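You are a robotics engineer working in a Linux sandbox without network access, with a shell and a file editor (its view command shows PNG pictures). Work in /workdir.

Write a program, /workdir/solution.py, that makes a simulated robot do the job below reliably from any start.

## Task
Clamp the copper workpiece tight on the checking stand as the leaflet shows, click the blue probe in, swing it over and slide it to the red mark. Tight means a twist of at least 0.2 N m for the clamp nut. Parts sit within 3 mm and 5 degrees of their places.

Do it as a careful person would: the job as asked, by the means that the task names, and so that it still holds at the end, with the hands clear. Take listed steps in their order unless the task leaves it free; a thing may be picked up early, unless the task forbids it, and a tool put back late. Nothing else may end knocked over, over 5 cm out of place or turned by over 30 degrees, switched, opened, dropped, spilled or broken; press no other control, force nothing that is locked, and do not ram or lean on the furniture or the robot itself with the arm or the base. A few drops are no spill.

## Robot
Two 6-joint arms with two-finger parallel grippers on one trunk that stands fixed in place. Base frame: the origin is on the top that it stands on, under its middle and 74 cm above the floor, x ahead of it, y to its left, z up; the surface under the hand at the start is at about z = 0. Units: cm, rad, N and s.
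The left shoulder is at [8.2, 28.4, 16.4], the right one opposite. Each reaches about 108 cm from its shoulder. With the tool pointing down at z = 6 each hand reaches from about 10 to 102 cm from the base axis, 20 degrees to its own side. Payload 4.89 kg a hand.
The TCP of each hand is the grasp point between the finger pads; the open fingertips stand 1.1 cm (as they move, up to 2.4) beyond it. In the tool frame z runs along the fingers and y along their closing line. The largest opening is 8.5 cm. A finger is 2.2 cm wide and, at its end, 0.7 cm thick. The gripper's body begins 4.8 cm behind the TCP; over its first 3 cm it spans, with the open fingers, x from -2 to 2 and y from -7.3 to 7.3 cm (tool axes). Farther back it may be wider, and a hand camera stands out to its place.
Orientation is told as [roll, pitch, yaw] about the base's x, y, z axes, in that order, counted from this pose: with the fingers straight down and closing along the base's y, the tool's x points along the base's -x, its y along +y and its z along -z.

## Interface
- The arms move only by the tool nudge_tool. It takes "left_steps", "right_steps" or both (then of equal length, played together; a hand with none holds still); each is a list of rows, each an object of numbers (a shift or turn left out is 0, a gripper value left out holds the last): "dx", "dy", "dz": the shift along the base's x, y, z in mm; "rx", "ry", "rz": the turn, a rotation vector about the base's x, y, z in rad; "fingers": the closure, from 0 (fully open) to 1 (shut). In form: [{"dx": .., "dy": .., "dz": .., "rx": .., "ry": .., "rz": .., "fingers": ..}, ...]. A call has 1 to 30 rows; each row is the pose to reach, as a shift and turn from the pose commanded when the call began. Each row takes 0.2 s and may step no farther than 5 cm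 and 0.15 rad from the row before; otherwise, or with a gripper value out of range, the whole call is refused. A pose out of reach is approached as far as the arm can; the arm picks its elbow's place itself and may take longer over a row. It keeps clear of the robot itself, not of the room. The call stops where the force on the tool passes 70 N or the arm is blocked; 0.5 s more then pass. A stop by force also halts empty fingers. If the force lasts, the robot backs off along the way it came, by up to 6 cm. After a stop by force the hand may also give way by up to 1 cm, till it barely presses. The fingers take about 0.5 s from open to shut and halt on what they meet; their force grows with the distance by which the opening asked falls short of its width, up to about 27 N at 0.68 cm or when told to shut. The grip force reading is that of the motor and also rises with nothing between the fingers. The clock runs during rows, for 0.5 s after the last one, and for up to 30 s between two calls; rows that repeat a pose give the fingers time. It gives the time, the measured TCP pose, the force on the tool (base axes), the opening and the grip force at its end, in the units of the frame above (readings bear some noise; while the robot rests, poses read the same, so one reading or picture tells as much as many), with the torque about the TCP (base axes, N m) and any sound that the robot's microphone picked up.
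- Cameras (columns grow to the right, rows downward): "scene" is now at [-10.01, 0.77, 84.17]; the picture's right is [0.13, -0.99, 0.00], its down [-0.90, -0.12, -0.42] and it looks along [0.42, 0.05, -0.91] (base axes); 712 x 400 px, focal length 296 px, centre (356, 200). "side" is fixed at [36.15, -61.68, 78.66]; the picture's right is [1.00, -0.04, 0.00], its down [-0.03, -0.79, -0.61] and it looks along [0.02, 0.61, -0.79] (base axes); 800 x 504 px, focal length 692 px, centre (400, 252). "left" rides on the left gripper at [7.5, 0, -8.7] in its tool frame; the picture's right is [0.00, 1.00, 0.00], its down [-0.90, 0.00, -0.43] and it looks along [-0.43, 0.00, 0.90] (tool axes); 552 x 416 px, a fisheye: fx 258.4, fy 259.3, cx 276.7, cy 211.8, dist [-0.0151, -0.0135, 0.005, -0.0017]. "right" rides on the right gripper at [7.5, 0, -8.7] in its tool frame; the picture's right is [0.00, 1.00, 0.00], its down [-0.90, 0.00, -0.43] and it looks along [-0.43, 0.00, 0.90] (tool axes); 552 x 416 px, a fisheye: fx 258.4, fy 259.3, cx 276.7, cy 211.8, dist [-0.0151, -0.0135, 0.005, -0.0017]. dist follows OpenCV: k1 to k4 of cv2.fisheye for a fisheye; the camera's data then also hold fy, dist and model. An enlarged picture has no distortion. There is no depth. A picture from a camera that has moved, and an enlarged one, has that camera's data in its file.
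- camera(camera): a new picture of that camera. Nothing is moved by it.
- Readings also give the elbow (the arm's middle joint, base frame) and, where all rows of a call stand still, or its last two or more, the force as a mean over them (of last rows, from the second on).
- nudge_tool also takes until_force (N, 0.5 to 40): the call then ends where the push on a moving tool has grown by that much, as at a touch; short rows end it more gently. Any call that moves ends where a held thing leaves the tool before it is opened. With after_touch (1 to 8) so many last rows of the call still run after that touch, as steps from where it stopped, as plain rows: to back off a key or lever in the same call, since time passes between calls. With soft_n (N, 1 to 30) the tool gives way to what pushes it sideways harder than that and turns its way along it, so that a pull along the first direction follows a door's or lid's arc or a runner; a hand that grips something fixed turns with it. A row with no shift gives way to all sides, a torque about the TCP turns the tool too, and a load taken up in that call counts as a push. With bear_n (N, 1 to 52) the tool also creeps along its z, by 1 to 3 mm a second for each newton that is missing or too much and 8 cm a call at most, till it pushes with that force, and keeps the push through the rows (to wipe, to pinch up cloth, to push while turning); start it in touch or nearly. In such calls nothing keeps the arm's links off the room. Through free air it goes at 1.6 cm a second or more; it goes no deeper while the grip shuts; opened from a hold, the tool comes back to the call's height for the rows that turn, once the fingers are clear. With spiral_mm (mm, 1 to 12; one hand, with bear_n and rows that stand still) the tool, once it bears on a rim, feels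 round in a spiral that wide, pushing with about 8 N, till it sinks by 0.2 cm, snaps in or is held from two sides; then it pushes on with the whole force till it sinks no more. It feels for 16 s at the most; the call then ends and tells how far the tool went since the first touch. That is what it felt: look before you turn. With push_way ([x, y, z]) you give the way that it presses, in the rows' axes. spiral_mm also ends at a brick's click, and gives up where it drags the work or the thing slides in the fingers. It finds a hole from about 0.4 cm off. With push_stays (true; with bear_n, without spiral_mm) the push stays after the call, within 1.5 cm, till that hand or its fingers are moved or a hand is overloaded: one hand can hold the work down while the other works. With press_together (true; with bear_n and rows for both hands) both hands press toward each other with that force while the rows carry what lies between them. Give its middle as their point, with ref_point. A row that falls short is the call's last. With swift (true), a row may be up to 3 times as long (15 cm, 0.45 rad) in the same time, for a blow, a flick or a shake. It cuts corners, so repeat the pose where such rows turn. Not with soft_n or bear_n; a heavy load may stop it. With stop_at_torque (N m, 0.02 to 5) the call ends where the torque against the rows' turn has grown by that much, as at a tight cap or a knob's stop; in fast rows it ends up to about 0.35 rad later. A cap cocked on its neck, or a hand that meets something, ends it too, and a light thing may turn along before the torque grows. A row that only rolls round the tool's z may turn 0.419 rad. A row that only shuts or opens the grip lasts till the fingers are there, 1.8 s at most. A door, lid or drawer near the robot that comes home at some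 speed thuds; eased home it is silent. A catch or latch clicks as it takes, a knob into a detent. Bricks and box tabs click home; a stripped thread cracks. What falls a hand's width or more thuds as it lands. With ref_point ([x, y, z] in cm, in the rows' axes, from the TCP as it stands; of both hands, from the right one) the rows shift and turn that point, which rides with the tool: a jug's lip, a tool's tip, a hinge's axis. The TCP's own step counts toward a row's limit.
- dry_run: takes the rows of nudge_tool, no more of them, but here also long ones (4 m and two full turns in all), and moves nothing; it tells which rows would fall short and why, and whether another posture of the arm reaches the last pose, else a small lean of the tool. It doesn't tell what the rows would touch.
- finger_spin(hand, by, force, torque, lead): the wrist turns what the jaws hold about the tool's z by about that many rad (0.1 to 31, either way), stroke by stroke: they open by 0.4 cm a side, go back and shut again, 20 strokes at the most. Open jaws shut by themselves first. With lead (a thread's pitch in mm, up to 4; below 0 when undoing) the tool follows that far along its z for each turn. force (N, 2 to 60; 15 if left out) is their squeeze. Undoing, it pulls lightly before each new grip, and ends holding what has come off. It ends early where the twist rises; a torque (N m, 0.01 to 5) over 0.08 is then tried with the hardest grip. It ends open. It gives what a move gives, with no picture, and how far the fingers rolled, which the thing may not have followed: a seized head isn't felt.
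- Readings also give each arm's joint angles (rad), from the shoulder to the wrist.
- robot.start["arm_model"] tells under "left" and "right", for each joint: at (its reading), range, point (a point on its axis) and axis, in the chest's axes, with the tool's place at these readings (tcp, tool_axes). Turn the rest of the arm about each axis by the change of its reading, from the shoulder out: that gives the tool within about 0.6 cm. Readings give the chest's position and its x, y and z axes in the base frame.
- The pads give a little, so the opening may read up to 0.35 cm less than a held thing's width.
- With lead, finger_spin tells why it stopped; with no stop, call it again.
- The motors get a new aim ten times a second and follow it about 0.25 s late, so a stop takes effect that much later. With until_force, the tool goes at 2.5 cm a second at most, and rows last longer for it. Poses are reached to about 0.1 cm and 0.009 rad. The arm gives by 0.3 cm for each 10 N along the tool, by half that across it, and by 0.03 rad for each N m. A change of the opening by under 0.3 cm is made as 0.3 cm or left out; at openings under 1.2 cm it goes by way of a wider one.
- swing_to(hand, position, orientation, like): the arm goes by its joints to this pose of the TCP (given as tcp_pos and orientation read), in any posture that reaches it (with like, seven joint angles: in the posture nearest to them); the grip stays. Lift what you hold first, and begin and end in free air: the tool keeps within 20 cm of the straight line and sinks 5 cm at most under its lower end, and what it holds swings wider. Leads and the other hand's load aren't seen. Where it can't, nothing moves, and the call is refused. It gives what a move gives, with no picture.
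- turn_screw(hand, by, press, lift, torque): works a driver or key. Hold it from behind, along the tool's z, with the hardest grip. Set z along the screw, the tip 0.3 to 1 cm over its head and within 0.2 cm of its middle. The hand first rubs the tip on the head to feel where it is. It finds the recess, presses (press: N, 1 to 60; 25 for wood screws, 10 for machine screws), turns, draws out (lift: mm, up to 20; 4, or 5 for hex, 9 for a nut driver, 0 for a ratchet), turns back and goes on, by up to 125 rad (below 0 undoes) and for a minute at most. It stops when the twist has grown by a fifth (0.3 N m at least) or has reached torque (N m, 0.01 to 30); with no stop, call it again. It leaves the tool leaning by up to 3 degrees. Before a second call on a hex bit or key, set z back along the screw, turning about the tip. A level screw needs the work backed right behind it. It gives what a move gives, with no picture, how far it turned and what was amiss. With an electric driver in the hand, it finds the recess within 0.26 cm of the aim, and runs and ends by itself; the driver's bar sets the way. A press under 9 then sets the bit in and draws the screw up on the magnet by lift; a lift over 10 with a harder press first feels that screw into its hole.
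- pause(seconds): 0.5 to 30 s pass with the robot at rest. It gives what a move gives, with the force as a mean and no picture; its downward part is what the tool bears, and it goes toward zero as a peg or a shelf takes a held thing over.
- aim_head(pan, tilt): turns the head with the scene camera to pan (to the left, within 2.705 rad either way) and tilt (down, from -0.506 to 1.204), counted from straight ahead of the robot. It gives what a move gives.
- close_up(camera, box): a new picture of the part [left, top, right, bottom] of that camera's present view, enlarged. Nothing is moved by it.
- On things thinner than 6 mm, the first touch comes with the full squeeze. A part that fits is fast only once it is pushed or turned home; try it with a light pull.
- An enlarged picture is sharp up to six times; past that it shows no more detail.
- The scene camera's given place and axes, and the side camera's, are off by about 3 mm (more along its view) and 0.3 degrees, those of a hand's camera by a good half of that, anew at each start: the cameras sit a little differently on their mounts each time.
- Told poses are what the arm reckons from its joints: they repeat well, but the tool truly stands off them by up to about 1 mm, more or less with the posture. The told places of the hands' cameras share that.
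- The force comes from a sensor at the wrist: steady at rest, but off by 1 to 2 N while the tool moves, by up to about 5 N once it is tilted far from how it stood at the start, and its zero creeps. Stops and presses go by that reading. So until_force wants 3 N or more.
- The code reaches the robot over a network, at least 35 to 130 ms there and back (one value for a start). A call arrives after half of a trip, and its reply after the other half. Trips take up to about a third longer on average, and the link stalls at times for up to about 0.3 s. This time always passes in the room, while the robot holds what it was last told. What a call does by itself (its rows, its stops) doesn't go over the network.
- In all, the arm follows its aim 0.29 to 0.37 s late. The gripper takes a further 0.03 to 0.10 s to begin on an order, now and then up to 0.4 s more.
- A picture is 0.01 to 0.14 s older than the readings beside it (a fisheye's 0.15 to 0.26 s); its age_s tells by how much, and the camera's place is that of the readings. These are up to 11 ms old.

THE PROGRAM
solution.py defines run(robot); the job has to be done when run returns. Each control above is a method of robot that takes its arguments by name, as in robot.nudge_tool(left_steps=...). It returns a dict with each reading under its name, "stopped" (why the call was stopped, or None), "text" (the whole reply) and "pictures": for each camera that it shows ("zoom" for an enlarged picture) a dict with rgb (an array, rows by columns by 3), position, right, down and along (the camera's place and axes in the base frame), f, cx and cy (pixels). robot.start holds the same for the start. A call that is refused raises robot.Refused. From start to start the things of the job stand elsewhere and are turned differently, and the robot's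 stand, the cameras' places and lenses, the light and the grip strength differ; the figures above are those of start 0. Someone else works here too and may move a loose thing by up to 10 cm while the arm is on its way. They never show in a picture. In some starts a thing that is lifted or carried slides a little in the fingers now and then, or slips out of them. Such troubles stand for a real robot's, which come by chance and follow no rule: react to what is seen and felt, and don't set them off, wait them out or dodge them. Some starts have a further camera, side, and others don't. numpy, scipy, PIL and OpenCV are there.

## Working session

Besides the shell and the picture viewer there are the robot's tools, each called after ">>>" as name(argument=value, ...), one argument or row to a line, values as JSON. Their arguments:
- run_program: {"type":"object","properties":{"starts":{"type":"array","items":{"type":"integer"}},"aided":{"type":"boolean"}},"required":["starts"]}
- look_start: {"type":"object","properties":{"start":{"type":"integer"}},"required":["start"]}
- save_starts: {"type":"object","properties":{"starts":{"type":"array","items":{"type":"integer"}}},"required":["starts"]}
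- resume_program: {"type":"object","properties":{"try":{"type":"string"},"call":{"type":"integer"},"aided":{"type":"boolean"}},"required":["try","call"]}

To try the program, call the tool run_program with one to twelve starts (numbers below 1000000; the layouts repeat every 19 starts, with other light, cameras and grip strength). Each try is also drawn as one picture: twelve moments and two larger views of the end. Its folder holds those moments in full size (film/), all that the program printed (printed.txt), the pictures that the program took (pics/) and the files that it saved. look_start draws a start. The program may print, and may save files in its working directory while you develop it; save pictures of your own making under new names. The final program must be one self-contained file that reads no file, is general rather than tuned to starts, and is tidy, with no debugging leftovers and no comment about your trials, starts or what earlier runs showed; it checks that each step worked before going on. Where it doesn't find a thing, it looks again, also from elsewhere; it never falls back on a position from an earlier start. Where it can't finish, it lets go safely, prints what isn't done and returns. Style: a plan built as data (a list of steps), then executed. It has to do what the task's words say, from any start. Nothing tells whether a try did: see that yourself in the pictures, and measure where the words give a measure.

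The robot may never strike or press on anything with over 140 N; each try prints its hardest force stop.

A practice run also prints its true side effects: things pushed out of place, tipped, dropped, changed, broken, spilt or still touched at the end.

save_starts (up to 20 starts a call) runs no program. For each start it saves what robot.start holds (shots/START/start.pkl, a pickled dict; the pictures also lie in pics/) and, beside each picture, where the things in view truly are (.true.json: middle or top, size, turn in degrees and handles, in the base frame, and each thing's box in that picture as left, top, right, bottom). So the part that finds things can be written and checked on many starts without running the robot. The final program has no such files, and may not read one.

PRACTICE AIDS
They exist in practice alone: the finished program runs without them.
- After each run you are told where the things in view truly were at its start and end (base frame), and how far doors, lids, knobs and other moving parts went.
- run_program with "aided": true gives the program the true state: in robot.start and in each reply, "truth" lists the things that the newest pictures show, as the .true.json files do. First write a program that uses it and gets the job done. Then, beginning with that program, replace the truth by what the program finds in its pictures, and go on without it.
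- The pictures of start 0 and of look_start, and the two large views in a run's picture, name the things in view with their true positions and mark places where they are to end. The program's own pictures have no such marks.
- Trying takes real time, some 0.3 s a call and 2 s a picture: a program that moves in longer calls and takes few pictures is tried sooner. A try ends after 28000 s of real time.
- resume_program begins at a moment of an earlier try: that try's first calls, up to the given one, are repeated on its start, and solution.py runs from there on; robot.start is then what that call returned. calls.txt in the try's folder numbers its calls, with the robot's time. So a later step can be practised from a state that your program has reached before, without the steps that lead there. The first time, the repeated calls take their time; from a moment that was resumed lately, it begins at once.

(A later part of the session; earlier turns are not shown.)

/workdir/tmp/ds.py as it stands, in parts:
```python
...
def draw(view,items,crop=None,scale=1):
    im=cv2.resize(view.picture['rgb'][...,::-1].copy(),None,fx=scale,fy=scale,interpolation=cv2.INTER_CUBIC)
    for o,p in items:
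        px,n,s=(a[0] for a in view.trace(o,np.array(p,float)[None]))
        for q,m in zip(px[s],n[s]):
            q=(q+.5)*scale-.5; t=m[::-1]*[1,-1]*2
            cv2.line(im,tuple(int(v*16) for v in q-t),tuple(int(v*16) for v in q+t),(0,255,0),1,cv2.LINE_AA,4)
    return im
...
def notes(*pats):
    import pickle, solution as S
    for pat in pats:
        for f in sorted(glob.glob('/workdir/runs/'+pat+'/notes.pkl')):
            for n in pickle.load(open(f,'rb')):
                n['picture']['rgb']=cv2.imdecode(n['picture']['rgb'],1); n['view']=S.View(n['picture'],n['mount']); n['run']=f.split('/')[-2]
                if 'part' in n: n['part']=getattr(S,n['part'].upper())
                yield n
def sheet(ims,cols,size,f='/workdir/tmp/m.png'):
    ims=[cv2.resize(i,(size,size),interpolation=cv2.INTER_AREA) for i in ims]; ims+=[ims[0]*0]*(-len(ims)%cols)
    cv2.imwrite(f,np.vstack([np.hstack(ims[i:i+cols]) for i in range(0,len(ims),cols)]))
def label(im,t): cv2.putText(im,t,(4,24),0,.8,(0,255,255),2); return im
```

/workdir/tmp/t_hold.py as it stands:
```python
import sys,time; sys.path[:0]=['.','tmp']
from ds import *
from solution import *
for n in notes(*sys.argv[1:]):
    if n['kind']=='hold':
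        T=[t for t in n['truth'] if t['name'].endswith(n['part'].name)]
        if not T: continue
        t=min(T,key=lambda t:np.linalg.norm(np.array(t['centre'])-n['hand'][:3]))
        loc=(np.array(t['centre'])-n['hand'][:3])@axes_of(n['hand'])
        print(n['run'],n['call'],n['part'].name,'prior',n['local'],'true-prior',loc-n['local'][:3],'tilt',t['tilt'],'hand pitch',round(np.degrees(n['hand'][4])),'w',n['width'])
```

>>> run_program(
  starts=[57,59,60,62],
  aided=true,
)

```text
start 57: the program ran to its end; ended at 6232 s after 3679 calls; force stops 0; side effects: none; picture: runs/041_start57/film.png
truly, at the start (base frame, cm): locating pin middle [25.7, 2.0, 1.5], turned 126.0 degrees; locating pin middle [15.8, -13.4, 1.5], turned -63.0 degrees; copper test workpiece middle [22.8, -8.9, 0.8], turned -103.0 degrees; clamp washer middle [44.5, 10.5, 2.1], turned -90.0 degrees; clamp nut middle [24.5, 27.4, 0.8], turned -8.0 degrees; gauging probe middle [27.0, -23.0, 6.6], turned -90.0 degrees; probe leaflet middle [57.9, -9.2, 13.3], turned -90.0 degrees; swing arm middle [42.3, -15.3, 8.0], turned to 80.0 degrees (shut 0.0, open 80.0); probe slide middle [40.9, -16.8, 7.9], slid to 0.0 (shut 0.0, open 4.2); notebook middle [60.0, 35.0, 0.7], turned -84.0 degrees
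truly, at the end (base frame, cm): locating pin middle [27.6, -3.3, 0.5], turned 160.0 degrees; locating pin middle [33.0, -10.3, 2.1], turned -127.0 degrees; copper test workpiece middle [22.7, -8.9, 0.8], turned -103.0 degrees; clamp washer middle [44.5, 10.5, 2.1], turned -90.0 degrees; clamp nut middle [24.5, 27.4, 0.8], turned -8.0 degrees; gauging probe middle [27.0, -23.0, 6.6], turned -90.0 degrees; probe slide middle [40.9, -16.8, 7.9], slid to 0.0 (shut 0.0, open 4.2); swing arm middle [42.3, -15.3, 8.0], turned to 80.0 degrees (shut 0.0, open 80.0); probe leaflet middle [57.9, -9.2, 13.3], turned -90.0 degrees
truly, parts that move: swing arm turns from 0 (shut) to 80 (open) degrees: 80 at the start, 80 to 80 on the way, 80 at the end; probe slide slides from 0 (shut) to 42 (open) mm: 0 at the start, 0 to 0 on the way, 0 at the end
Setback while trying to put in the first pin: dropped for a test.
Setback while trying to put in the first pin: dropped for a test.
Setback while trying to put in the second pin: no hand gets at the pin.
Setback while trying to put in the second pin: the pin is nowhere to be seen.
Setback while trying to put in the second pin: no hand gets at the pin.
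Setback while trying to put in the second pin: the pin is nowhere to be seen.
Setback while trying to put in the second pin: no hand gets at the pin.
Setback while trying to put in the second pin: the pin is nowhere to be seen.
Setback while trying to put in the second pin: no hand gets at the pin.
Setback while trying to put in the second pin: the fingers did not get round the pin.
Not done: put in the second pin; lay the workpiece on the pins; put the washer on the stud; screw the nut on; tighten the nut; put the probe in its socket; see

start 59: the program ran to its end; ended at 1396 s after 1020 calls; force stops 0; side effects: none; picture: runs/041_start59/film.png
truly, at the start (base frame, cm): locating pin middle [20.2, -3.2, 1.5], turned 68.0 degrees; locating pin middle [29.3, -16.7, 1.5], turned 95.0 degrees; copper test workpiece middle [18.5, 14.2, 0.8], turned -24.0 degrees; clamp washer middle [44.5, 10.5, 2.1], turned -90.0 degrees; clamp nut middle [48.1, 20.5, 0.8], turned -152.0 degrees; gauging probe middle [27.0, -23.0, 6.6], turned -90.0 degrees; probe leaflet middle [57.9, -11.9, 13.3], turned -88.0 degrees; swing arm middle [42.3, -15.3, 8.0], turned to 80.0 degrees (shut 0.0, open 80.0); probe slide middle [40.9, -16.8, 7.9], slid to 0.0 (shut 0.0, open 4.2); notebook middle [60.0, 35.0, 0.7], turned -84.0 degrees
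truly, at the end (base frame, cm): locating pin middle [33.0, -10.3, 2.1], turned -125.0 degrees; locating pin middle [33.0, -0.7, 2.1], turned 151.0 degrees; copper test workpiece middle [26.2, -6.7, 0.8], turned 96.0 degrees; clamp washer middle [44.5, 10.5, 2.1], turned -90.0 degrees; clamp nut middle [48.1, 20.5, 0.8], turned -152.0 degrees; gauging probe middle [27.0, -23.0, 6.6], turned -90.0 degrees; probe slide middle [40.9, -16.8, 7.9], slid to 0.0 (shut 0.0, open 4.2); swing arm middle [42.3, -15.3, 8.0], turned to 80.0 degrees (shut 0.0, open 80.0); probe leaflet middle [57.9, -11.9, 13.3], turned -88.0 degrees
truly, parts that move: swing arm turns from 0 (shut) to 80 (open) degrees: 80 at the start, 80 to 80 on the way, 80 at the end; probe slide slides from 0 (shut) to 42 (open) mm: 0 at the start, 0 to 0 on the way, 0 at the end
Setback while trying to put in the first pin: dropped for a test.
Setback while trying to put in the first pin: dropped for a test.
Setback while trying to lay the workpiece on the pins: dropped for a test.
Setback while trying to lay the workpiece on the pins: the workpiece does not go in.
Setback while trying to lay the workpiece on the pins: the workpiece does not go in.
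Setback while trying to lay the workpiece on the pins: the workpiece does not go in.
Setback while trying to lay the workpiece on the pins: the workpiece does not go in.
Setback while trying to lay the workpiece on the pins: the workpiece does not go in.
Setback while trying to lay the workpiece on the pins: the right hand was stopped on its way: stopped in row 11 (right hand): the held thing left the 
Setback while trying to lay the workpiece on the pins: the workpiece is nowhere to be seen.
Not done: lay the workpiece on the pins; put the washer on the stud; screw the nut on; tighten the nut; put the probe in its socket; see that the probe has clic

start 60: the program ran to its end; ended at 2745 s after 2189 calls; force stops 0; side effects: none; picture: runs/041_start60/film.png
truly, at the start (base frame, cm): locating pin middle [35.7, 9.6, 1.5], turned -165.0 degrees; locating pin middle [20.5, -13.6, 1.5], turned -37.0 degrees; copper test workpiece middle [33.5, 27.7, 0.8], turned -6.0 degrees; clamp washer middle [44.5, 10.5, 2.1], turned -90.0 degrees; clamp nut middle [23.7, 3.5, 0.8], turned -105.0 degrees; gauging probe middle [27.0, -23.0, 6.6], turned -90.0 degrees; probe leaflet middle [59.5, -5.9, 13.3], turned -91.0 degrees; swing arm middle [42.3, -15.3, 8.0], turned to 80.0 degrees (shut 0.0, open 80.0); probe slide middle [40.9, -16.8, 7.9], slid to 0.0 (shut 0.0, open 4.2); notebook middle [60.0, 35.0, 0.7], turned -84.0 degrees
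truly, at the end (base frame, cm): locating pin middle [33.0, -10.3, 2.1], turned -168.0 degrees; locating pin middle [33.0, -0.7, 2.1], turned 98.0 degrees; copper test workpiece middle [33.0, -5.5, 2.8], turned -90.0 degrees; clamp washer middle [33.0, -3.9, 3.4], turned -89.0 degrees; clamp nut middle [33.0, -3.9, 4.3], turned -44.0 degrees; gauging probe middle [37.4, -16.0, 1.2], turned -94.0 degrees; probe slide middle [40.9, -16.8, 7.9], slid to 0.0 (shut 0.0, open 4.2); swing arm middle [42.3, -15.3, 8.0], turned to 80.0 degrees (shut 0.0, open 80.0); probe leaflet middle [59.5, -5.9, 13.3], turned -91.0 degrees
truly, parts that move: swing arm turns from 0 (shut) to 80 (open) degrees: 80 at the start, 80 to 80 on the way, 80 at the end; probe slide slides from 0 (shut) to 42 (open) mm: 0 at the start, 0 to 0 on the way, 0 at the end
Setback while trying to put in the first pin: dropped for a test.
Setback while trying to put in the second pin: dropped for a test.
Setback while trying to lay the workpiece on the pins: dropped for a test.
Setback while trying to put the washer on the stud: dropped for a test.
Setback while trying to screw the nut on: dropped for a test.
Setback while trying to put the probe in its socket: dropped for a test.
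Setback while trying to put the probe in its socket: the probe is not in its place.
Setback while trying to put the probe in its socket: the probe has slipped in the fingers.
Setback while trying to put the probe in its socket: the probe is nowhere to be seen.
Setback while trying to put the probe in its socket: the probe is nowhere to be seen.
Setback while trying to put the probe in its socket: the probe is nowhere to be seen.
Setback while trying to put the probe in its socket: the probe is nowhere to be seen.
Setback while trying to put the probe in its socket: the probe is nowhere to be seen.
Not done: put the probe in its socket; see that the probe has clicked in; swing the probe over; slide the probe to the red mark; see that the probe is still in.

start 62: the program ran to its end; ended at 3444 s after 2884 calls; force stops 7, the hardest at 154 N; side effects: none; picture: runs/041_start62/film.png
truly, at the start (base frame, cm): locating pin middle [36.0, 34.3, 1.5], turned 78.0 degrees; locating pin middle [27.8, 26.8, 1.5], turned -104.0 degrees; copper test workpiece middle [17.7, 6.1, 0.8], turned -111.0 degrees; clamp washer middle [39.5, 15.5, 2.1], turned -90.0 degrees; clamp nut middle [47.2, 17.9, 0.8], turned 7.0 degrees; gauging probe middle [22.0, -18.0, 6.6], turned -90.0 degrees; probe leaflet middle [52.8, -12.8, 13.3], turned -96.0 degrees; swing arm middle [37.3, -10.3, 8.0], turned to 80.0 degrees (shut 0.0, open 80.0); probe slide middle [35.9, -11.8, 7.9], slid to 0.0 (shut 0.0, open 4.2); notebook middle [55.0, 40.0, 0.7], turned -84.0 degrees
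truly, at the end (base frame, cm): locating pin middle [28.0, 4.3, 2.1], turned 75.0 degrees; locating pin middle [28.0, -5.3, 2.1], turned -101.0 degrees; copper test workpiece middle [27.9, -0.5, 2.8], turned -91.0 degrees; clamp washer middle [28.0, 1.2, 3.6], turned -177.0 degrees; clamp nut middle [28.0, 1.1, 4.6], turned -89.0 degrees; gauging probe middle [38.9, -16.6, 1.2], turned -7.0 degrees; probe leaflet middle [52.8, -12.8, 13.3], turned -96.0 degrees; probe slide middle [35.9, -11.8, 7.9], slid to 0.0 (shut 0.0, open 4.2); swing arm middle [37.3, -10.3, 8.0], turned to 80.0 degrees (shut 0.0, open 80.0)
truly, parts that move: swing arm turns from 0 (shut) to 80 (open) degrees: 80 at the start, 80 to 80 on the way, 80 at the end; probe slide slides from 0 (shut) to 42 (open) mm: 0 at the start, 0 to 0 on the way, 0 at the end
Setback while trying to put in the first pin: dropped for a test.
Setback while trying to put in the first pin: dropped for a test.
Setback while trying to put in the second pin: the left hand was stopped on its way: None.
Setback while trying to lay the workpiece on the pins: dropped for a test.
Setback while trying to lay the workpiece on the pins: the workpiece cannot be held straight over its place.
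Setback while trying to lay the workpiece on the pins: the workpiece cannot be held straight over its place.
Setback while trying to lay the workpiece on the pins: the workpiece does not go in.
Setback while trying to put the washer on the stud: dropped for a test.
Setback while trying to screw the nut on: dropped for a test.
Setback while trying to put the probe in its socket: dropped for a test.
Setback while trying to put the probe in its socket: the probe is nowhere to be seen.
Setback while trying to put the probe in its socket: the left hand was stopped on its way: None.
Setback while trying to put the probe in its socket: the left hand was stopped on its way: None.
Setback while trying to put the probe in its socket: the left hand was stopped on its way: None.
Setback while trying to put the probe in its socket: the left hand was stopped on its way: None.
Setback while trying to put the probe in its socket: the left hand was stopped on its way: None.
Setback while trying to put the probe in its socket: the probe is nowhere to be seen.
Not done: put the probe in its socket; see that the probe has clicked in; swing the probe over; slide the probe to the red mark; see that the probe is still in.
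```

```bash
cd /workdir; grep -n "STOP\|stopped on its way" -B2 runs/041_start62/log.txt | cut -c1-210 | head -70
```

```text
28-[187 319] gripped [29.93 13.58  2.75 -1.16 -0.4 ] [-0.01  0.02 -0.02 -0.    0.  ] 1.01 [-0.4 -0.7  0. ] [30.6, 0.1]
29-[190 322] hold pin [ 0.17  0.   -2.51  0.   -1.17] sunk 0.7 [-0.05 -0.   -0.02  0.   -0.  ] askew 0.72 [ 0.01 -0.   -0.09  0.   -0.02] 1.01
30:[195 330] Setback while trying to put in the second pin: the left hand was stopped on its way: None.
--
212-[923 1413] touch [ 0.06 -0.06  0.88 -0.   -0.  ] [-0.4 -0.5  0. ] True
213-[924 1416] press [ 0.06 -0.06  0.85 -0.   -0.01] [ 1.1 -2.4  3.9] False
214:[925 1419] STOP nudge_tool stopped in row 8 (left hand): it sank and bears again, or is held from two sides; the commanded pose is now the measured one
--
236-[1024 1540] approach left [19.34  7.3   2.91 -2.37 -0.77] room 0.91 cost 0.86 try 6
237-[1026 1541] hold nut [ 0.43 -0.   -2.24  0.    2.34] sunk 0.27 [-0.    0.    0.07  0.   -0.  ] askew 0.82 [-0.17  0.    0.16  0.    0.52] 2.6
238:[1027 1545] STOP nudge_tool stopped in row 8 (left hand): the force on the tool passed its limit at 154 N (the readings are from after the stop); the commanded pose is now the measured one
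239:[1028 1546] STOP nudge_tool stopped in row 2 (left hand): the force on the tool passed its limit at 70 N (the readings are from after the stop); the commanded pose is now the measured one
240:[1029 1547] STOP nudge_tool stopped in row 3 (left hand): the force on the tool passed its limit at 70 N (the readings are from after the stop); the commanded pose is now the measured one
241:[1030 1548] STOP nudge_tool stopped in row 3 (left hand): the force on the tool passed its limit at 70 N (the readings are from after the stop); the commanded pose is now the measured one
242-[1032 1550] touch [ 0.32 -0.18  2.3   0.03  0.2 ] [  4.1   5.3 -10.8] True
243-[1033 1553] press [ 0.43 -0.12  2.29  0.04  0.21] [  6.7   7.7 -11.3] False
244:[1034 1554] STOP nudge_tool stopped in row 1 (left hand): the force on the tool passed its limit at 70 N (the readings are from after the stop); the commanded pose is now the measured one
245:[1035 1555] STOP nudge_tool stopped in row 1 (left hand): the force on the tool passed its limit at 70 N (the readings are from after the stop); the commanded pose is now the measured one
246:[1036 1556] STOP nudge_tool stopped in row 1 (left hand): the force on the tool passed its limit at 70 N (the readings are from after the stop); the commanded pose is now the measured one
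--
357-[1465 2235] approach right [  1.81 -29.8   22.     2.4    0.3 ] room 15.97 cost 1.12 try 15
358-[1467 2237] look round [  4.18 -31.97   0.  ] []
359:[1490 2256] Setback while trying to put the probe in its socket: the left hand was stopped on its way: None.
--
393-[1741 2470] approach right [  1.81 -29.8   22.     2.4    0.3 ] room 15.97 cost 1.12 try 15
394-[1743 2471] look round [  4.18 -31.97   0.  ] []
395:[1766 2489] Setback while trying to put the probe in its socket: the left hand was stopped on its way: None.
--
429-[2019 2704] approach right [  1.81 -29.8   22.     2.4    0.3 ] room 15.97 cost 1.12 try 15
430-[2021 2705] look round [  4.18 -31.97   0.  ] []
431:[2044 2723] Setback while trying to put the probe in its socket: the left hand was stopped on its way: None.
--
465-[2296 2938] approach right [  1.81 -29.8   22.     2.4    0.3 ] room 15.97 cost 1.12 try 15
466-[2298 2939] look round [  4.18 -31.97   0.  ] []
467:[2321 2959] Setback while trying to put the probe in its socket: the left hand was stopped on its way: None.
--
501-[2573 3174] approach right [  1.81 -29.8   22.     2.4    0.3 ] room 15.97 cost 1.12 try 15
502-[2575 3175] look round [  4.18 -31.97   0.  ] []
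503:[2598 3194] Setback while trying to put the probe in its socket: the left hand was stopped on its way: None.
```

```bash
cd /workdir; sed -n '/DROP workpiece/,/DROP probe/p' runs/041_start62/log.txt | grep -vE "approach|press|touch|spin text|gripped" | cut -c1-190 | awk 'NR<14 || NR>68' | head -70
```

```text
[286 474] =========== DROP workpiece [23.81  2.25  8.85 -1.72 -0.  ] 6 10
[290 479] Setback while trying to lay the workpiece on the pins: dropped for a test.
[298 490] seated workpiece 0.09 [-0.01 -0.11 -0.1  -0.02  0.  ]
[302 494] seated workpiece 0.1 [-0.04 -0.03 -0.07 -0.02  0.  ]
[306 500] seated workpiece 0.12 [-0.03  0.04 -0.24  0.03  0.  ]
[315 516] seated workpiece 0.1 [-0.01 -0.15 -0.1  -0.02  0.  ]
[319 521] seated workpiece 0.12 [-0.1  -0.04 -0.02 -0.01  0.  ]
[323 527] seated workpiece 0.14 [-0.06  0.03  0.05  0.03  0.  ]
[337 538] survey workpiece [(0.66, [18.0, 3.2, 0.8, -1.1, 0.0]), (0.32, [19.4, 0.4, 0.8, 2.0, 0.0])] probe [(0.85, [22.0, -18.1, 6.6, 0.0, 0.0])] nut [(0.89, [47.0, 17.8, 0.8, 0.0, 0.0])] wa
[345 556] look round [23.83  2.23  0.  ] [(0.78, [17.8, 3.2, 0.8, -1.1, 0.0]), (0.37, [19.2, 0.3, 0.8, 2.0, 0.0])]
[351 565] examine workpiece 0.52 [17.8   3.26  0.8  -1.12  0.  ] [-0.03  0.07  0.   -0.    0.  ] [([17.9, 3.2, 0.8], -64.0, 176)]
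[361 584] hold workpiece [ 0.06  0.   -1.71  0.   -0.  ] sunk 0.32 [ 0.04 -0.   -0.05  0.    0.01] askew 0.57 [ 0.07 -0.    0.28  0.   -0.06] 4.37
[366 589] hold workpiece [ 0.12 -0.   -1.43  0.   -0.06] sunk 0.59 [0.01 0.   0.02 0.   0.  ] askew 0.59 [0.02 0.   0.02 0.   0.  ] 4.37
[792 1222] Setback while trying to lay the workpiece on the pins: the workpiece does not go in.
[798 1227] hold workpiece [-0.03  0.   -1.21  3.14  0.03] sunk 0.36 [-0.04  0.   -0.49  0.   -0.  ] askew 0.58 [ 0.02  0.   -0.08  0.    0.16] 4.37
[807 1240] set down [18.02 -1.9   1.26  4.71 -0.  ] [-1.2 -0.3 -5.6]
[816 1253] examine workpiece 0.59 [17.98 -2.1   0.8   1.58  0.  ] [-0.04 -0.2   0.   -3.14  0.  ] [([18.0, -1.9, 0.8], 90.0, 176)]
[827 1272] hold workpiece [ 0.09  0.   -1.68  3.14  0.  ] sunk 0.45 [-0.   -0.   -0.04  0.   -0.02] askew 0.56 [-0.11 -0.    0.17  0.   -0.06] 4.37
[834 1286] hold workpiece [ 0.09 -0.   -1.71  3.14 -0.02] sunk 0.64 [-0.01  0.    0.08  0.   -0.02] askew 0.68 [-0.11  0.    0.27  0.   -0.04] 4.37
[845 1302] seated workpiece 0.55 [ 0.02  0.1  -0.08 -0.01  0.  ]
[845 1302] Done: lay the workpiece on the pins.
[851 1310] examine washer 1.22 [39.44 15.55  2.1   0.    0.  ] [0.02 0.13 0.   0.   0.  ] [([39.5, 15.5, 2.1], -90.0, 0)]
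[862 1327] hold washer [ 0.05 -0.   -2.16  0.    0.  ] sunk 0.59 [0.09 0.   0.02 0.   0.  ] askew 0.61 [ 0.27  0.   -0.23  0.   -0.01] 2.6
[865 1330] =========== DROP washer [35.83 11.17  8.66 -0.7  -0.01] 6 17
[869 1335] Setback while trying to put the washer on the stud: dropped for a test.
[886 1349] survey probe [(0.85, [22.0, -18.1, 6.6, 0.0, 0.0])] nut [(0.89, [47.0, 17.8, 0.8, 0.0, 0.0])] washer [(1.01, [35.9, 11.3, 0.2, 0.0, 0.0])]
[894 1370] look round [35.83 11.18  0.  ] [(1.01, [35.9, 11.3, 0.2, 0.0, 0.0])]
[901 1381] examine washer 0.89 [35.96 11.35  0.2   0.    0.  ] [0.08 0.1  0.   0.   0.  ] [([36.0, 11.3, 0.2], -107.0, 0)]
[912 1400] hold washer [-0.02  0.   -2.27  0.    0.01] sunk 0.91 [ 0.12 -0.   -0.11  0.    0.  ] askew 0.95 [ 0.24 -0.   -0.28  0.   -0.03] 2.6
[917 1405] hold washer [ 0.1  -0.   -2.38  0.    0.01] sunk 0.81 [ 0.04  0.   -0.01  0.   -0.  ] askew 0.83 [ 0.15  0.   -0.17  0.   -0.03] 2.6
[925 1419] STOP nudge_tool stopped in row 8 (left hand): it sank and bears again, or is held from two sides; the commanded pose is now the measured one
[925 1419] spiral [ 0.1  -0.13  0.13 -0.    0.01] [ 0.4 -0.6  0.4] stopped in row 8 (left hand): it sank and bears again, or is held from two sides; the commanded pose is now the measured on
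[929 1423] seated washer 0.88 [0.01 0.06 0.31 0.   0.  ]
[933 1428] seated washer 0.91 [0.06 0.03 0.2  0.   0.  ]
[933 1428] Done: put the washer on the stud.
[938 1433] examine nut 0.9 [47.15 17.89  0.75  0.    0.  ] [0.11 0.12 0.   0.   0.  ] [([47.2, 17.9, 0.8], 7.0, 0)]
[949 1451] hold nut [ 0.01  0.   -1.9   0.   -0.  ] sunk 0.63 [ 0.05  0.   -0.15  0.    0.  ] askew 0.71 [ 0.05  0.   -0.15  0.    0.05] 2.6
[952 1455] =========== DROP nut [34.86  7.29  9.08 -0.6   0.  ] 10 16
[956 1460] Setback while trying to screw the nut on: dropped for a test.
[973 1473] survey probe [(0.85, [22.0, -18.1, 6.6, 0.0, 0.0])] nut [(0.6, [38.6, 11.4, 0.8, 0.0, 3.1]), (0.33, [37.9, -36.3, 1.3, 4.1, 1.6])]
[981 1498] look round [34.86  7.29  0.  ] [(0.81, [38.4, 11.5, 0.8, 0.0, 3.1]), (0.65, [39.1, 15.2, 2.4, 0.0, 3.1]), (0.33, [37.9, -36.3, 1.3, 4.1, 1.6])]
[988 1510] examine nut 0.73 [38.37 11.79  0.75  0.    3.14] [-0.01  0.26  0.    0.    0.  ] [([38.3, 11.8, 1.3], -58.0, 152)]
[999 1528] hold nut [ 0.33  0.   -2.12  0.    2.34] sunk 0.45 [ 0.1  -0.   -0.12  0.    0.  ] askew 0.6 [-0.03 -0.   -0.06  0.    0.43] 2.6
[1026 1541] hold nut [ 0.43 -0.   -2.24  0.    2.34] sunk 0.27 [-0.    0.    0.07  0.   -0.  ] askew 0.82 [-0.17  0.    0.16  0.    0.52] 2.6
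[1027 1545] STOP nudge_tool stopped in row 8 (left hand): the force on the tool passed its limit at 154 N (the readings are from after the stop); the commanded pose is now the measured one
[1028 1546] STOP nudge_tool stopped in row 2 (left hand): the force on the tool passed its limit at 70 N (the readings are from after the stop); the commanded pose is now the measured one
[1029 1547] STOP nudge_tool stopped in row 3 (left hand): the force on the tool passed its limit at 70 N (the readings are from after the stop); the commanded pose is now the measured one
[1030 1548] STOP nudge_tool stopped in row 3 (left hand): the force on the tool passed its limit at 70 N (the readings are from after the stop); the commanded pose is now the measured one
[1034 1554] STOP nudge_tool stopped in row 1 (left hand): the force on the tool passed its limit at 70 N (the readings are from after the stop); the commanded pose is now the measured one
[1035 1555] STOP nudge_tool stopped in row 1 (left hand): the force on the tool passed its limit at 70 N (the readings are from after the stop); the commanded pose is now the measured one
[1036 1556] STOP nudge_tool stopped in row 1 (left hand): the force on the tool passed its limit at 70 N (the readings are from after the stop); the commanded pose is now the measured one
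[1036 1556] set down [19.01  6.08  2.7  -2.32  1.82] [ 0.4  3.1 -4.8]
[1043 1565] examine nut 0.62 [21.33  8.75  0.75  0.    0.  ] [ 2.32  2.67 -0.55  2.32 -1.57] [([21.4, 8.7, 0.8], 9.0, 0)]
[1048 1573] examine nut 1.01 [21.35  8.75  0.75  0.    0.  ] [0.02 0.   0.   0.   0.  ] [([21.4, 8.7, 0.8], 9.0, 0)]
[1059 1591] hold nut [-0.05  0.   -1.94  0.    0.  ] sunk 0.63 [ 0.07  0.   -0.09  0.    0.  ] askew 0.6 [ 0.08  0.   -0.1   0.    0.05] 2.6
[1064 1596] hold nut [ 0.02  0.   -2.03  0.    0.  ] sunk 0.76 [ 0.04  0.   -0.08  0.   -0.  ] askew 0.64 [ 0.03  0.   -0.05  0.    0.04] 2.6
[1074 1650] spin 0.0 [ 0.17 -0.09  0.27 -2.58 -0.01] [-0.1 -0.3  0.3]
[1075 1699] spin 0.28 [ 0.16 -0.02  0.05 -1.67  0.01] [ 0.  -0.4  0.3]
[1078 1702] seated nut 0.88 [ 0.03 -0.02  0.14  0.    0.  ]
[1078 1702] Done: screw the nut on.
[1103 1799] tighten 0.28 [28.07  1.17  6.21 -2.52  0.  ] [-0.2  0.2  0.3]
[1106 1802] seated nut 0.87 [ 0.03 -0.06  0.13  0.    0.  ]
[1106 1802] Done: tighten the nut.
[1115 1817] examine probe 1.0 [ 22.   -18.01   6.6    0.     0.  ] [-0.01  0.07  0.    0.    0.  ] [([22.0, -18.0, 6.6], -90.0, 0)]
[1123 1832] hold probe [-0.07 -0.   -5.38  0.    0.  ] sunk 0.61 [ 0.02  0.    0.06  0.   -0.01] askew 0.52 [ 1.79  0.   -1.39  0.   -0.06] 2.29
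[1126 1836] =========== DROP probe [ 30.49 -13.73  23.11  -0.     0.  ] 8 12
```

```bash
cd /workdir; sed -n '/DROP probe/,$p' runs/041_start60/log.txt | grep -vE "press|room [0-9][0-9]\.|look round.*\[\]$" | cut -c1-200 | head -48; echo; sed -n '/DROP probe/,$p' runs/041_start62/log.txt | grep -vE "press|room [0-9][0-9]\.|look round.*\[\]$" | cut -c1-200 | head -14
```

```text
[641 1278] =========== DROP probe [ 26.99 -22.92  22.94  -0.    -0.  ] 4 12
[645 1283] Setback while trying to put the probe in its socket: dropped for a test.
[661 1295] survey probe [(0.72, [27.8, -23.4, 6.6, 0.0, 0.0])]
[667 1306] approach right [ 32.24 -22.92  22.     0.     0.  ] room 9.59 cost 0.0 try 0
[669 1307] look round [ 26.99 -22.92   0.  ] [(0.83, [27.7, -23.3, 6.6, 0.0, 0.0])]
[673 1312] approach right [ 27.72 -23.34  11.89   0.     0.  ] room 5.26 cost 0.01 try 0
[675 1314] examine probe 0.8 [ 27.7  -23.31   6.6    0.     0.  ] [-0.01  0.04  0.    0.    0.  ] [([27.3, -23.2, 6.6], -79.0, 5)]
[683 1328] gripped [ 27.75 -23.31  11.95  -0.     0.01] [ 0.05 -0.    0.06 -0.    0.01] 2.27 [-0.4  1.9  1.3] [0.1, 26.7]
[686 1332] hold probe [-0.02  0.   -5.35  0.   -0.01] sunk 0.31 [ 0.03  0.   -0.72  0.   -0.  ] askew 0.62 [ 0.57  0.   -0.16  0.   -0.05] 2.27
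[689 1337] approach right [ 39.46 -16.62  15.33  -0.     0.06] room 4.13 cost 0.01 try 0
[691 1338] hold probe [ 0.55  0.   -5.51  0.   -0.06] sunk 0.61 [-0.02  0.   -0.04  0.    0.  ] askew 0.61 [ 0.15  0.   -0.14  0.   -0.02] 2.27
[693 1340] swing arm 0.92 [-0.03  0.09  0.    1.4   0.  ] 80.21
[693 1340] slide 0.42 [ 0.02 -0.01  0.    0.    0.  ]
[699 1350] touch [-0.03 -0.03  3.46 -0.   -0.  ] [-0.1 -0.4  0.1] True
[708 1364] seated probe 0.35 [-0.01 -0.15  0.16  0.    0.  ]
[712 1369] seated probe 0.14 [ 0.01 -0.07 -0.01  0.    0.  ]
[716 1376] seated probe 0.19 [ 0.03 -0.04 -0.25  0.    0.  ]
[716 1376] Setback while trying to put the probe in its socket: the probe is not in its place.
[723 1384] seated probe 0.3 [ 0.02 -0.12 -0.01  0.    0.  ]
[727 1389] seated probe 0.14 [ 0.03 -0.05 -0.27  0.    0.  ]
[731 1396] seated probe 0.23 [0.02 0.01 0.27 0.   0.  ]
[739 1409] seated probe 0.34 [-0.05 -0.15  0.45  0.    0.  ]
[743 1414] seated probe 0.14 [ 0.04 -0.07 -0.37  0.    0.  ]
[747 1421] seated probe 0.23 [ 0.02 -0.04  0.25  0.    0.  ]
[761 1432] survey probe [(0.53, [37.5, -17.1, 1.2, 3.1, 1.6]), (0.52, [33.1, -16.9, 1.2, -0.0, 1.6])]
[769 1444] look round [ 39.58 -16.52   0.  ] [(0.53, [37.5, -17.1, 1.2, 3.1, 1.6]), (0.52, [33.1, -16.9, 1.2, -0.0, 1.6])]
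[773 1450] approach right [ 33.83 -16.9    2.73  -0.04  -0.4 ] room 0.57 cost 1.48 try 0
[775 1451] examine probe 0.71 [ 37.47 -16.93   1.15   3.1    1.57] [-0.01  0.13  0.    0.    0.  ] [([37.4, -17.0, 1.2], -92.0, 90)]
[783 1465] gripped [ 33.8  -16.76   2.73  -0.04  -0.41] [-0.02  0.01 -0.    0.   -0.01] 2.27 [ 0.1 -0.4  0.7] [0.0, 26.8]
[784 1468] STOP nudge_tool stopped in row 8 (right hand): the held thing left the tool; the commanded pose is now the measured one
[786 1469] Setback while trying to put the probe in its socket: the probe has slipped in the fingers.
[803 1483] survey probe [(0.55, [33.1, -15.8, 1.2, -0.1, 1.6]), (0.49, [37.5, -16.1, 1.2, 3.1, 1.6])]
[811 1496] look round [ 31.87 -16.75   0.  ] [(0.55, [33.1, -15.8, 1.2, -0.1, 1.6]), (0.49, [37.5, -16.1, 1.2, 3.1, 1.6])]
[812 1499] no approach right [ 33.05 -15.76   2.49  -6.36   0.  ] tries 0 room -0.4
[813 1500] no approach right [ 33.05 -15.76   2.49  -6.36   0.  ] tries 0 room -0.05
[816 1505] no approach left [ 33.05 -15.76   2.49  -6.36   0.  ] tries 0 room -0.4
[817 1506] no approach left [ 33.05 -15.76   2.49  -6.36   0.  ] tries 0 room -0.05
[818 1508] no approach right [ 37.45 -16.13   2.49  -3.22   0.  ] tries 0 room -0.31
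[819 1509] no approach right [ 37.45 -16.13   2.49  -3.22   0.  ] tries 0 room 0.04
[820 1510] no approach left [ 37.45 -16.13   2.49  -3.22   0.  ] tries 0 room -0.31
[821 1511] no approach left [ 37.45 -16.13   2.49  -3.22   0.  ] tries 0 room 0.04
[833 1525] look round [ 41.32 -20.98   0.  ] [(0.51, [35.5, -15.9, 1.2, 3.1, 1.6])]
[834 1528] no approach right [ 35.51 -15.89   2.49  -3.23   0.  ] tries 0 room -0.29
[835 1529] no approach right [ 35.51 -15.89   2.49  -3.23   0.  ] tries 0 room 0.06
[838 1534] no approach left [ 35.51 -15.89   2.49  -3.23   0.  ] tries 0 room -0.29
[839 1536] no approach left [ 35.51 -15.89   2.49  -3.23   0.  ] tries 0 room 0.06
[893 1609] approach right [14.57 -4.98 22.    0.    0.  ] room 3.54 cost 0.1 try 0
[924 1649] approach left [14.57 11.02 22.    0.    0.  ] room 7.53 cost 0.08 try 0

[1126 1836] =========== DROP probe [ 30.49 -13.73  23.11  -0.     0.  ] 8 12
[1127 1837] HEARD nudge_tool ['heard: thud']
[1130 1841] Setback while trying to put the probe in its socket: dropped for a test.
[1137 1848] seated probe 0.31 [-0.04 -0.15 -0.15  0.    0.  ]
[1141 1853] seated probe 0.15 [-0.03 -0.06 -0.06  0.    0.  ]
[1145 1859] seated probe 0.19 [-0.04  0.03 -0.03  0.    0.  ]
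[1153 1873] seated probe 0.29 [-0.08 -0.12  0.46  0.    0.  ]
[1157 1878] seated probe 0.16 [-0.04  0.01 -0.21  0.    0.  ]
[1161 1884] seated probe 0.25 [-0.07  0.02  0.05  0.    0.  ]
[1175 1895] survey probe []
[1181 1906] approach right [ 35.74 -13.73  22.     0.     0.  ] room 9.95 cost 0.02 try 0
[1215 1942] approach left [51.74  2.27 22.    0.    0.  ] room 2.06 cost 0.02 try 0
[1233 1968] approach left [19.74  2.27 22.    0.    0.  ] room 8.04 cost 0.08 try 0
[1239 1976] no approach right [ 58.62 -17.28  22.    -2.4    0.  ] tries 0 room -3.74
```

```bash
cd /workdir; grep -E "^\[(699|70[0-7]) " runs/041_start60/log.txt | cut -c1-200; python3 tmp/t_hold.py 041_start60 | tail -2; cat > tmp/t_a.py <<'EOF'
import sys; sys.path[:0]=['.','tmp']
from ds import *
from solution import *
ims=[]
for n in notes('041_start60'):
    if n['call'] in (693,708,775): ims.append(label(draw(n['view'],[]),str(n['call'])))
for n in notes('041_start62'):
    if n['call'] in (1183,): ims.append(label(draw(n['view'],[]),str(n['call'])))
sheet(ims,2,450)
EOF
python3 tmp/t_a.py
```

```text
[699 1350] touch [-0.03 -0.03  3.46 -0.   -0.  ] [-0.1 -0.4  0.1] True
[700 1353] press [-0.05 -0.01  2.3  -0.   -0.  ] [-0.3 -0.2  0.5] False
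[701 1355] press [-0.06 -0.01  1.33 -0.    0.  ] [-1.1 -0.3  1.1] False
[702 1357] press [-0.08 -0.    0.52 -0.   -0.  ] [-0.9 -0.1  1.1] False
[703 1360] press [-0.07  0.01 -0.18 -0.    0.  ] [-3.2 -0.1  4.4] False
041_start60 686 probe prior [-0.02  0.   -5.35  0.   -0.01] true-prior [-0.46  0.1   0.06] tilt 5 hand pitch 0 w 2.27
041_start60 691 probe prior [ 0.55  0.   -5.51  0.   -0.06] true-prior [-0.97  0.15  0.15] tilt 7 hand pitch 3 w 2.27
```

View /workdir/tmp/m.png

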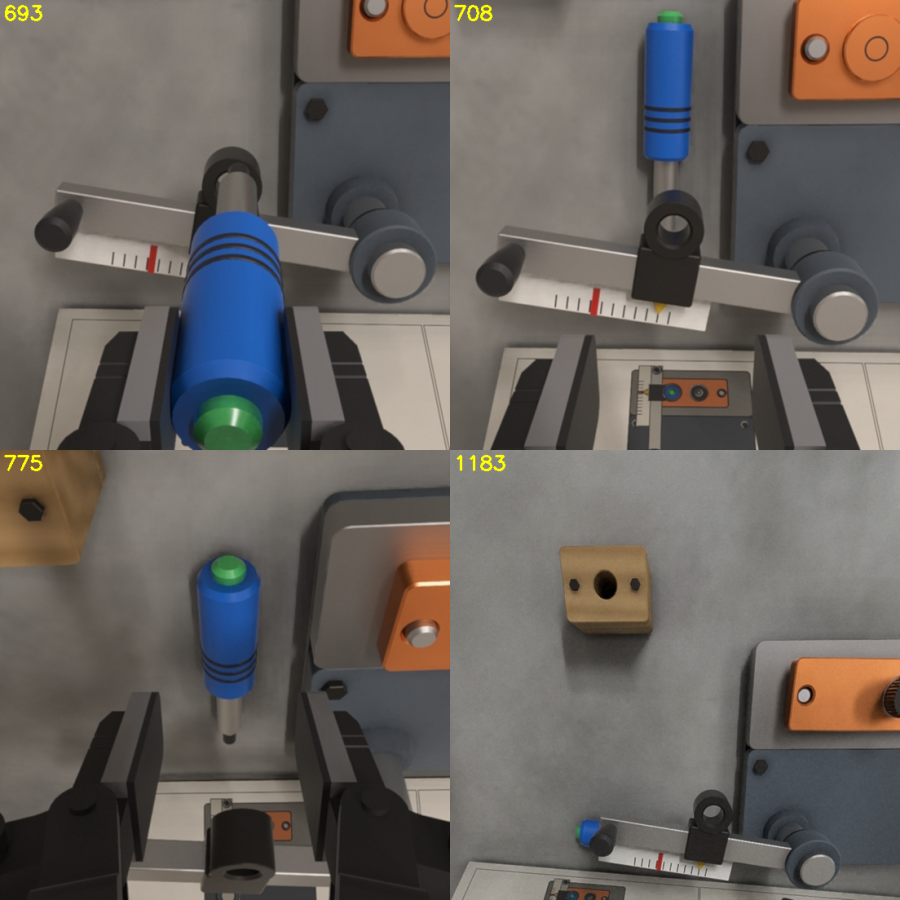

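```bash
cd /workdir; sed -n '/Done: put in the first/,$p' runs/041_start57/log.txt | grep -vE "press|room [0-9][0-9]\.|look round.*\[\]$" | cut -c1-220 | head -16; echo ...; grep -B6 "did not get round" runs/041_start57/log.txt | cut -c1-220; echo; grep -E "DROP|examine pin" runs/041_start5[79]/log.txt runs/041_start6*/log.txt | cut -c10-200 | grep -A1 "DROP pin" | head -20; echo; grep -E "examine workpiece" runs/041_start59/log.txt | cut -c1-200 | head -3;  sed -n '/held thing left/,$p' runs/041_start59/log.txt | cut -c1-200 | head -6
```

```text
[242 407] Done: put in the first pin.
[245 414] no approach right [ 47.75 -28.62   2.53  -7.88   0.  ] tries 0 room -0.82
[246 415] no approach right [ 47.75 -28.62   2.53  -7.88   0.  ] tries 0 room -0.74
[246 415] no approach left [ 47.75 -28.62   2.53  -7.88   0.  ] tries 0 room -0.82
[247 416] no approach left [ 47.75 -28.62   2.53  -7.88   0.  ] tries 0 room -0.74
[248 418] no approach right [ 42.97 -19.74   4.28  -4.     0.  ] tries 0 room -1.05
[249 419] no approach right [ 42.97 -19.74   4.28  -4.     0.  ] tries 0 room -0.99
[250 421] no approach left [ 42.97 -19.74   4.28  -4.     0.  ] tries 0 room -1.05
[251 422] no approach left [ 42.97 -19.74   4.28  -4.     0.  ] tries 0 room -0.99
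[254 424] no approach right [ 16.61 -27.42   2.53  -5.96   0.  ] tries 2 room 0.51
[257 425] no approach right [ 16.61 -27.42   2.53  -5.96   0.  ] tries 2 room 0.48
[260 426] no approach left [ 16.61 -27.42   2.53  -5.96   0.  ] tries 2 room 0.51
[263 428] no approach left [ 16.61 -27.42   2.53  -5.96   0.  ] tries 2 room 0.48
[269 436] look round [41.11 -5.04  0.  ] [(0.38, [37.9, 1.6, 3.5, 0.0, 0.0])]
[276 454] approach left [37.85  1.57  6.28  0.    0.  ] room 1.93 cost 0.04 try 0
[278 455] examine pin 0.18 [37.56  2.27  3.5   0.    0.  ] [-0.29  0.7   0.    0.    0.  ] [([27.6, -3.3, 0.5], 160.0, 90), ([33.0, -10.3, 2.1], -127.0, 0)]
...
[3650 6180] look round [57.11 10.96  0.  ] [(0.35, [45.9, 2.8, 3.5, 0.0, 0.0])]
[3655 6194] approach left [45.88  2.82  6.28 -0.6   0.  ] room 1.9 cost 0.1 try 0
[3657 6195] examine pin 0.43 [44.05  2.9   3.5   0.    0.  ] [-1.83  0.08  0.    0.    0.  ] [([27.6, -3.3, 0.5], 160.0, 90), ([33.0, -10.3, 2.1], -127.0, 0)]
[3660 6201] approach left [44.05  2.9   6.28 -0.6   0.  ] room 2.03 cost 0.0 try 0
[3662 6202] examine pin 0.49 [43.78  2.9   3.5   0.    0.  ] [-0.27  0.    0.    0.    0.  ] [([27.6, -3.3, 0.5], 160.0, 90), ([33.0, -10.3, 2.1], -127.0, 0)]
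[3670 6218] gripped [43.73  2.86  6.28 -0.61  0.01] [-0.05 -0.04 -0.   -0.01  0.01] 0.0 [-0.2  0.3  3.5] [21.4, 0.1]
[3672 6221] Setback while trying to put in the second pin: the fingers did not get round the pin.

start57/log.txt:[84 127] =========== DROP pin [27.97 -2.16  8.26 -0.    0.01] 4 10
start57/log.txt:[123 206] examine pin 0.7 [ 15.81 -13.45   1.5    0.     0.  ] [ 0.08 -0.07  0.    0.    0.  ] [([27.6, -3.3, 0.5], 160.0, 90), ([15.8, -13.4, 1.5], -63.0, 0)]
start57/log.txt:[135 225] =========== DROP pin [ 23.14 -12.17   8.26  -0.    -0.01] 5 11
start57/log.txt:[178 310] examine pin 0.62 [ 25.5  -12.76   0.5    0.84   1.57] [-0.3   0.1   0.   -0.01  0.  ] [([27.6, -3.3, 0.5], 160.0, 90), ([25.6, -12.7, 0.5], 138.0, 90)]
--
start59/log.txt:[84 125] =========== DROP pin [ 33.02 -10.35   8.28   0.    -0.  ] 9 10
start59/log.txt:[150 230] examine pin 1.0 [ 29.36 -16.75   1.5    0.     0.  ] [0.03 0.02 0.   0.   0.  ] [([34.0, -9.7, 2.5], -60.0, 90), ([29.3, -16.7, 1.5], 95.0, 0)]
start59/log.txt:[164 250] =========== DROP pin [ 32.93 -10.32   8.38   0.6   -0.  ] 7 7
start59/log.txt:[230 362] examine pin 0.68 [33.98 -9.84  2.5   0.45  1.57] [ 0.09  0.03  0.   -0.04  0.  ] [([33.9, -9.8, 2.5], -59.0, 89), ([30.6, -12.1, 2.5], 126.0, 90)]
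--
start60/log.txt:[79 144] =========== DROP pin [ 33.04 -10.32   8.33   0.     0.  ] 15 15
start60/log.txt:[117 218] examine pin 0.66 [ 20.5  -13.48   1.5    0.     0.  ] [-0.14  0.16  0.    0.    0.  ] [([33.0, -10.3, 2.1], -166.0, 0), ([20.5, -13.6, 1.5], -37.0, 0)]
start60/log.txt:[131 242] =========== DROP pin [33.04 -0.79  8.31  1.2  -0.  ] 19 19
start60/log.txt:[200 371] examine pin 0.78 [33.35 -0.06  2.5   0.74  1.57] [-0.23  0.11  0.    0.01  0.  ] [([33.0, -10.3, 2.1], -166.0, 0), ([33.3, 0.0, 2.5], 132.0, 90)]
--
start62/log.txt:[82 129] =========== DROP pin [31.22 11.01 11.29  0.   -0.  ] 13 23
start62/log.txt:[117 198] examine pin 0.72 [27.75 26.83  1.5   0.    0.  ] [0.06 0.11 0.   0.   0.  ] [([30.4, 12.6, 0.5], 27.0, 90), ([27.8, 26.8, 1.5], -104.0, 0)]
start62/log.txt:[131 221] =========== DROP pin [28.01 -5.23  8.35  0.01 -0.  ] 19 19
start62/log.txt:[173 296] examine pin 0.7 [30.42 12.6   0.5  -1.1   1.57] [ 0.33  0.08  0.   -0.23  0.  ] [([30.4, 12.6, 0.5], 27.0, 90), ([28.0, -5.3, 2.1], -105.0, 0)]

[371 562] examine workpiece 0.83 [18.5  14.17  0.8  -0.41  0.  ] [ 0.02 -0.01  0.   -0.    0.  ] [([18.5, 14.2, 0.8], -24.0, 0)]
[420 630] examine workpiece 0.5 [24.16  3.15  0.8  -1.13  0.  ] [ 0.04 -0.01  0.   -0.    0.  ] [([24.1, 3.2, 0.8], -65.0, 176)]
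[449 670] examine workpiece 0.5 [18.   -1.95  0.8   1.58  0.  ] [0.03 0.09 0.   3.14 0.  ] [([18.0, -1.8, 0.8], -90.0, 176)]
[708 1102] STOP nudge_tool stopped in row 11 (right hand): the held thing left the tool; the commanded pose is now the measured one
[708 1102] Setback while trying to lay the workpiece on the pins: the right hand was stopped on its way: stopped in row 11 (right hand): the held thing left the tool; the commanded pose is now the mea
[716 1112] seated workpiece 0.06 [-0.01 -0.08 -0.11 -0.01  0.  ]
[720 1117] seated workpiece 0.05 [ 0.03  0.06 -0.05  0.02  0.  ]
[724 1123] seated workpiece 0.16 [-0.05 -0.02  0.08  0.03  0.  ]
[733 1138] seated workpiece 0.04 [ 0.02 -0.07 -0.15 -0.    0.  ]
```

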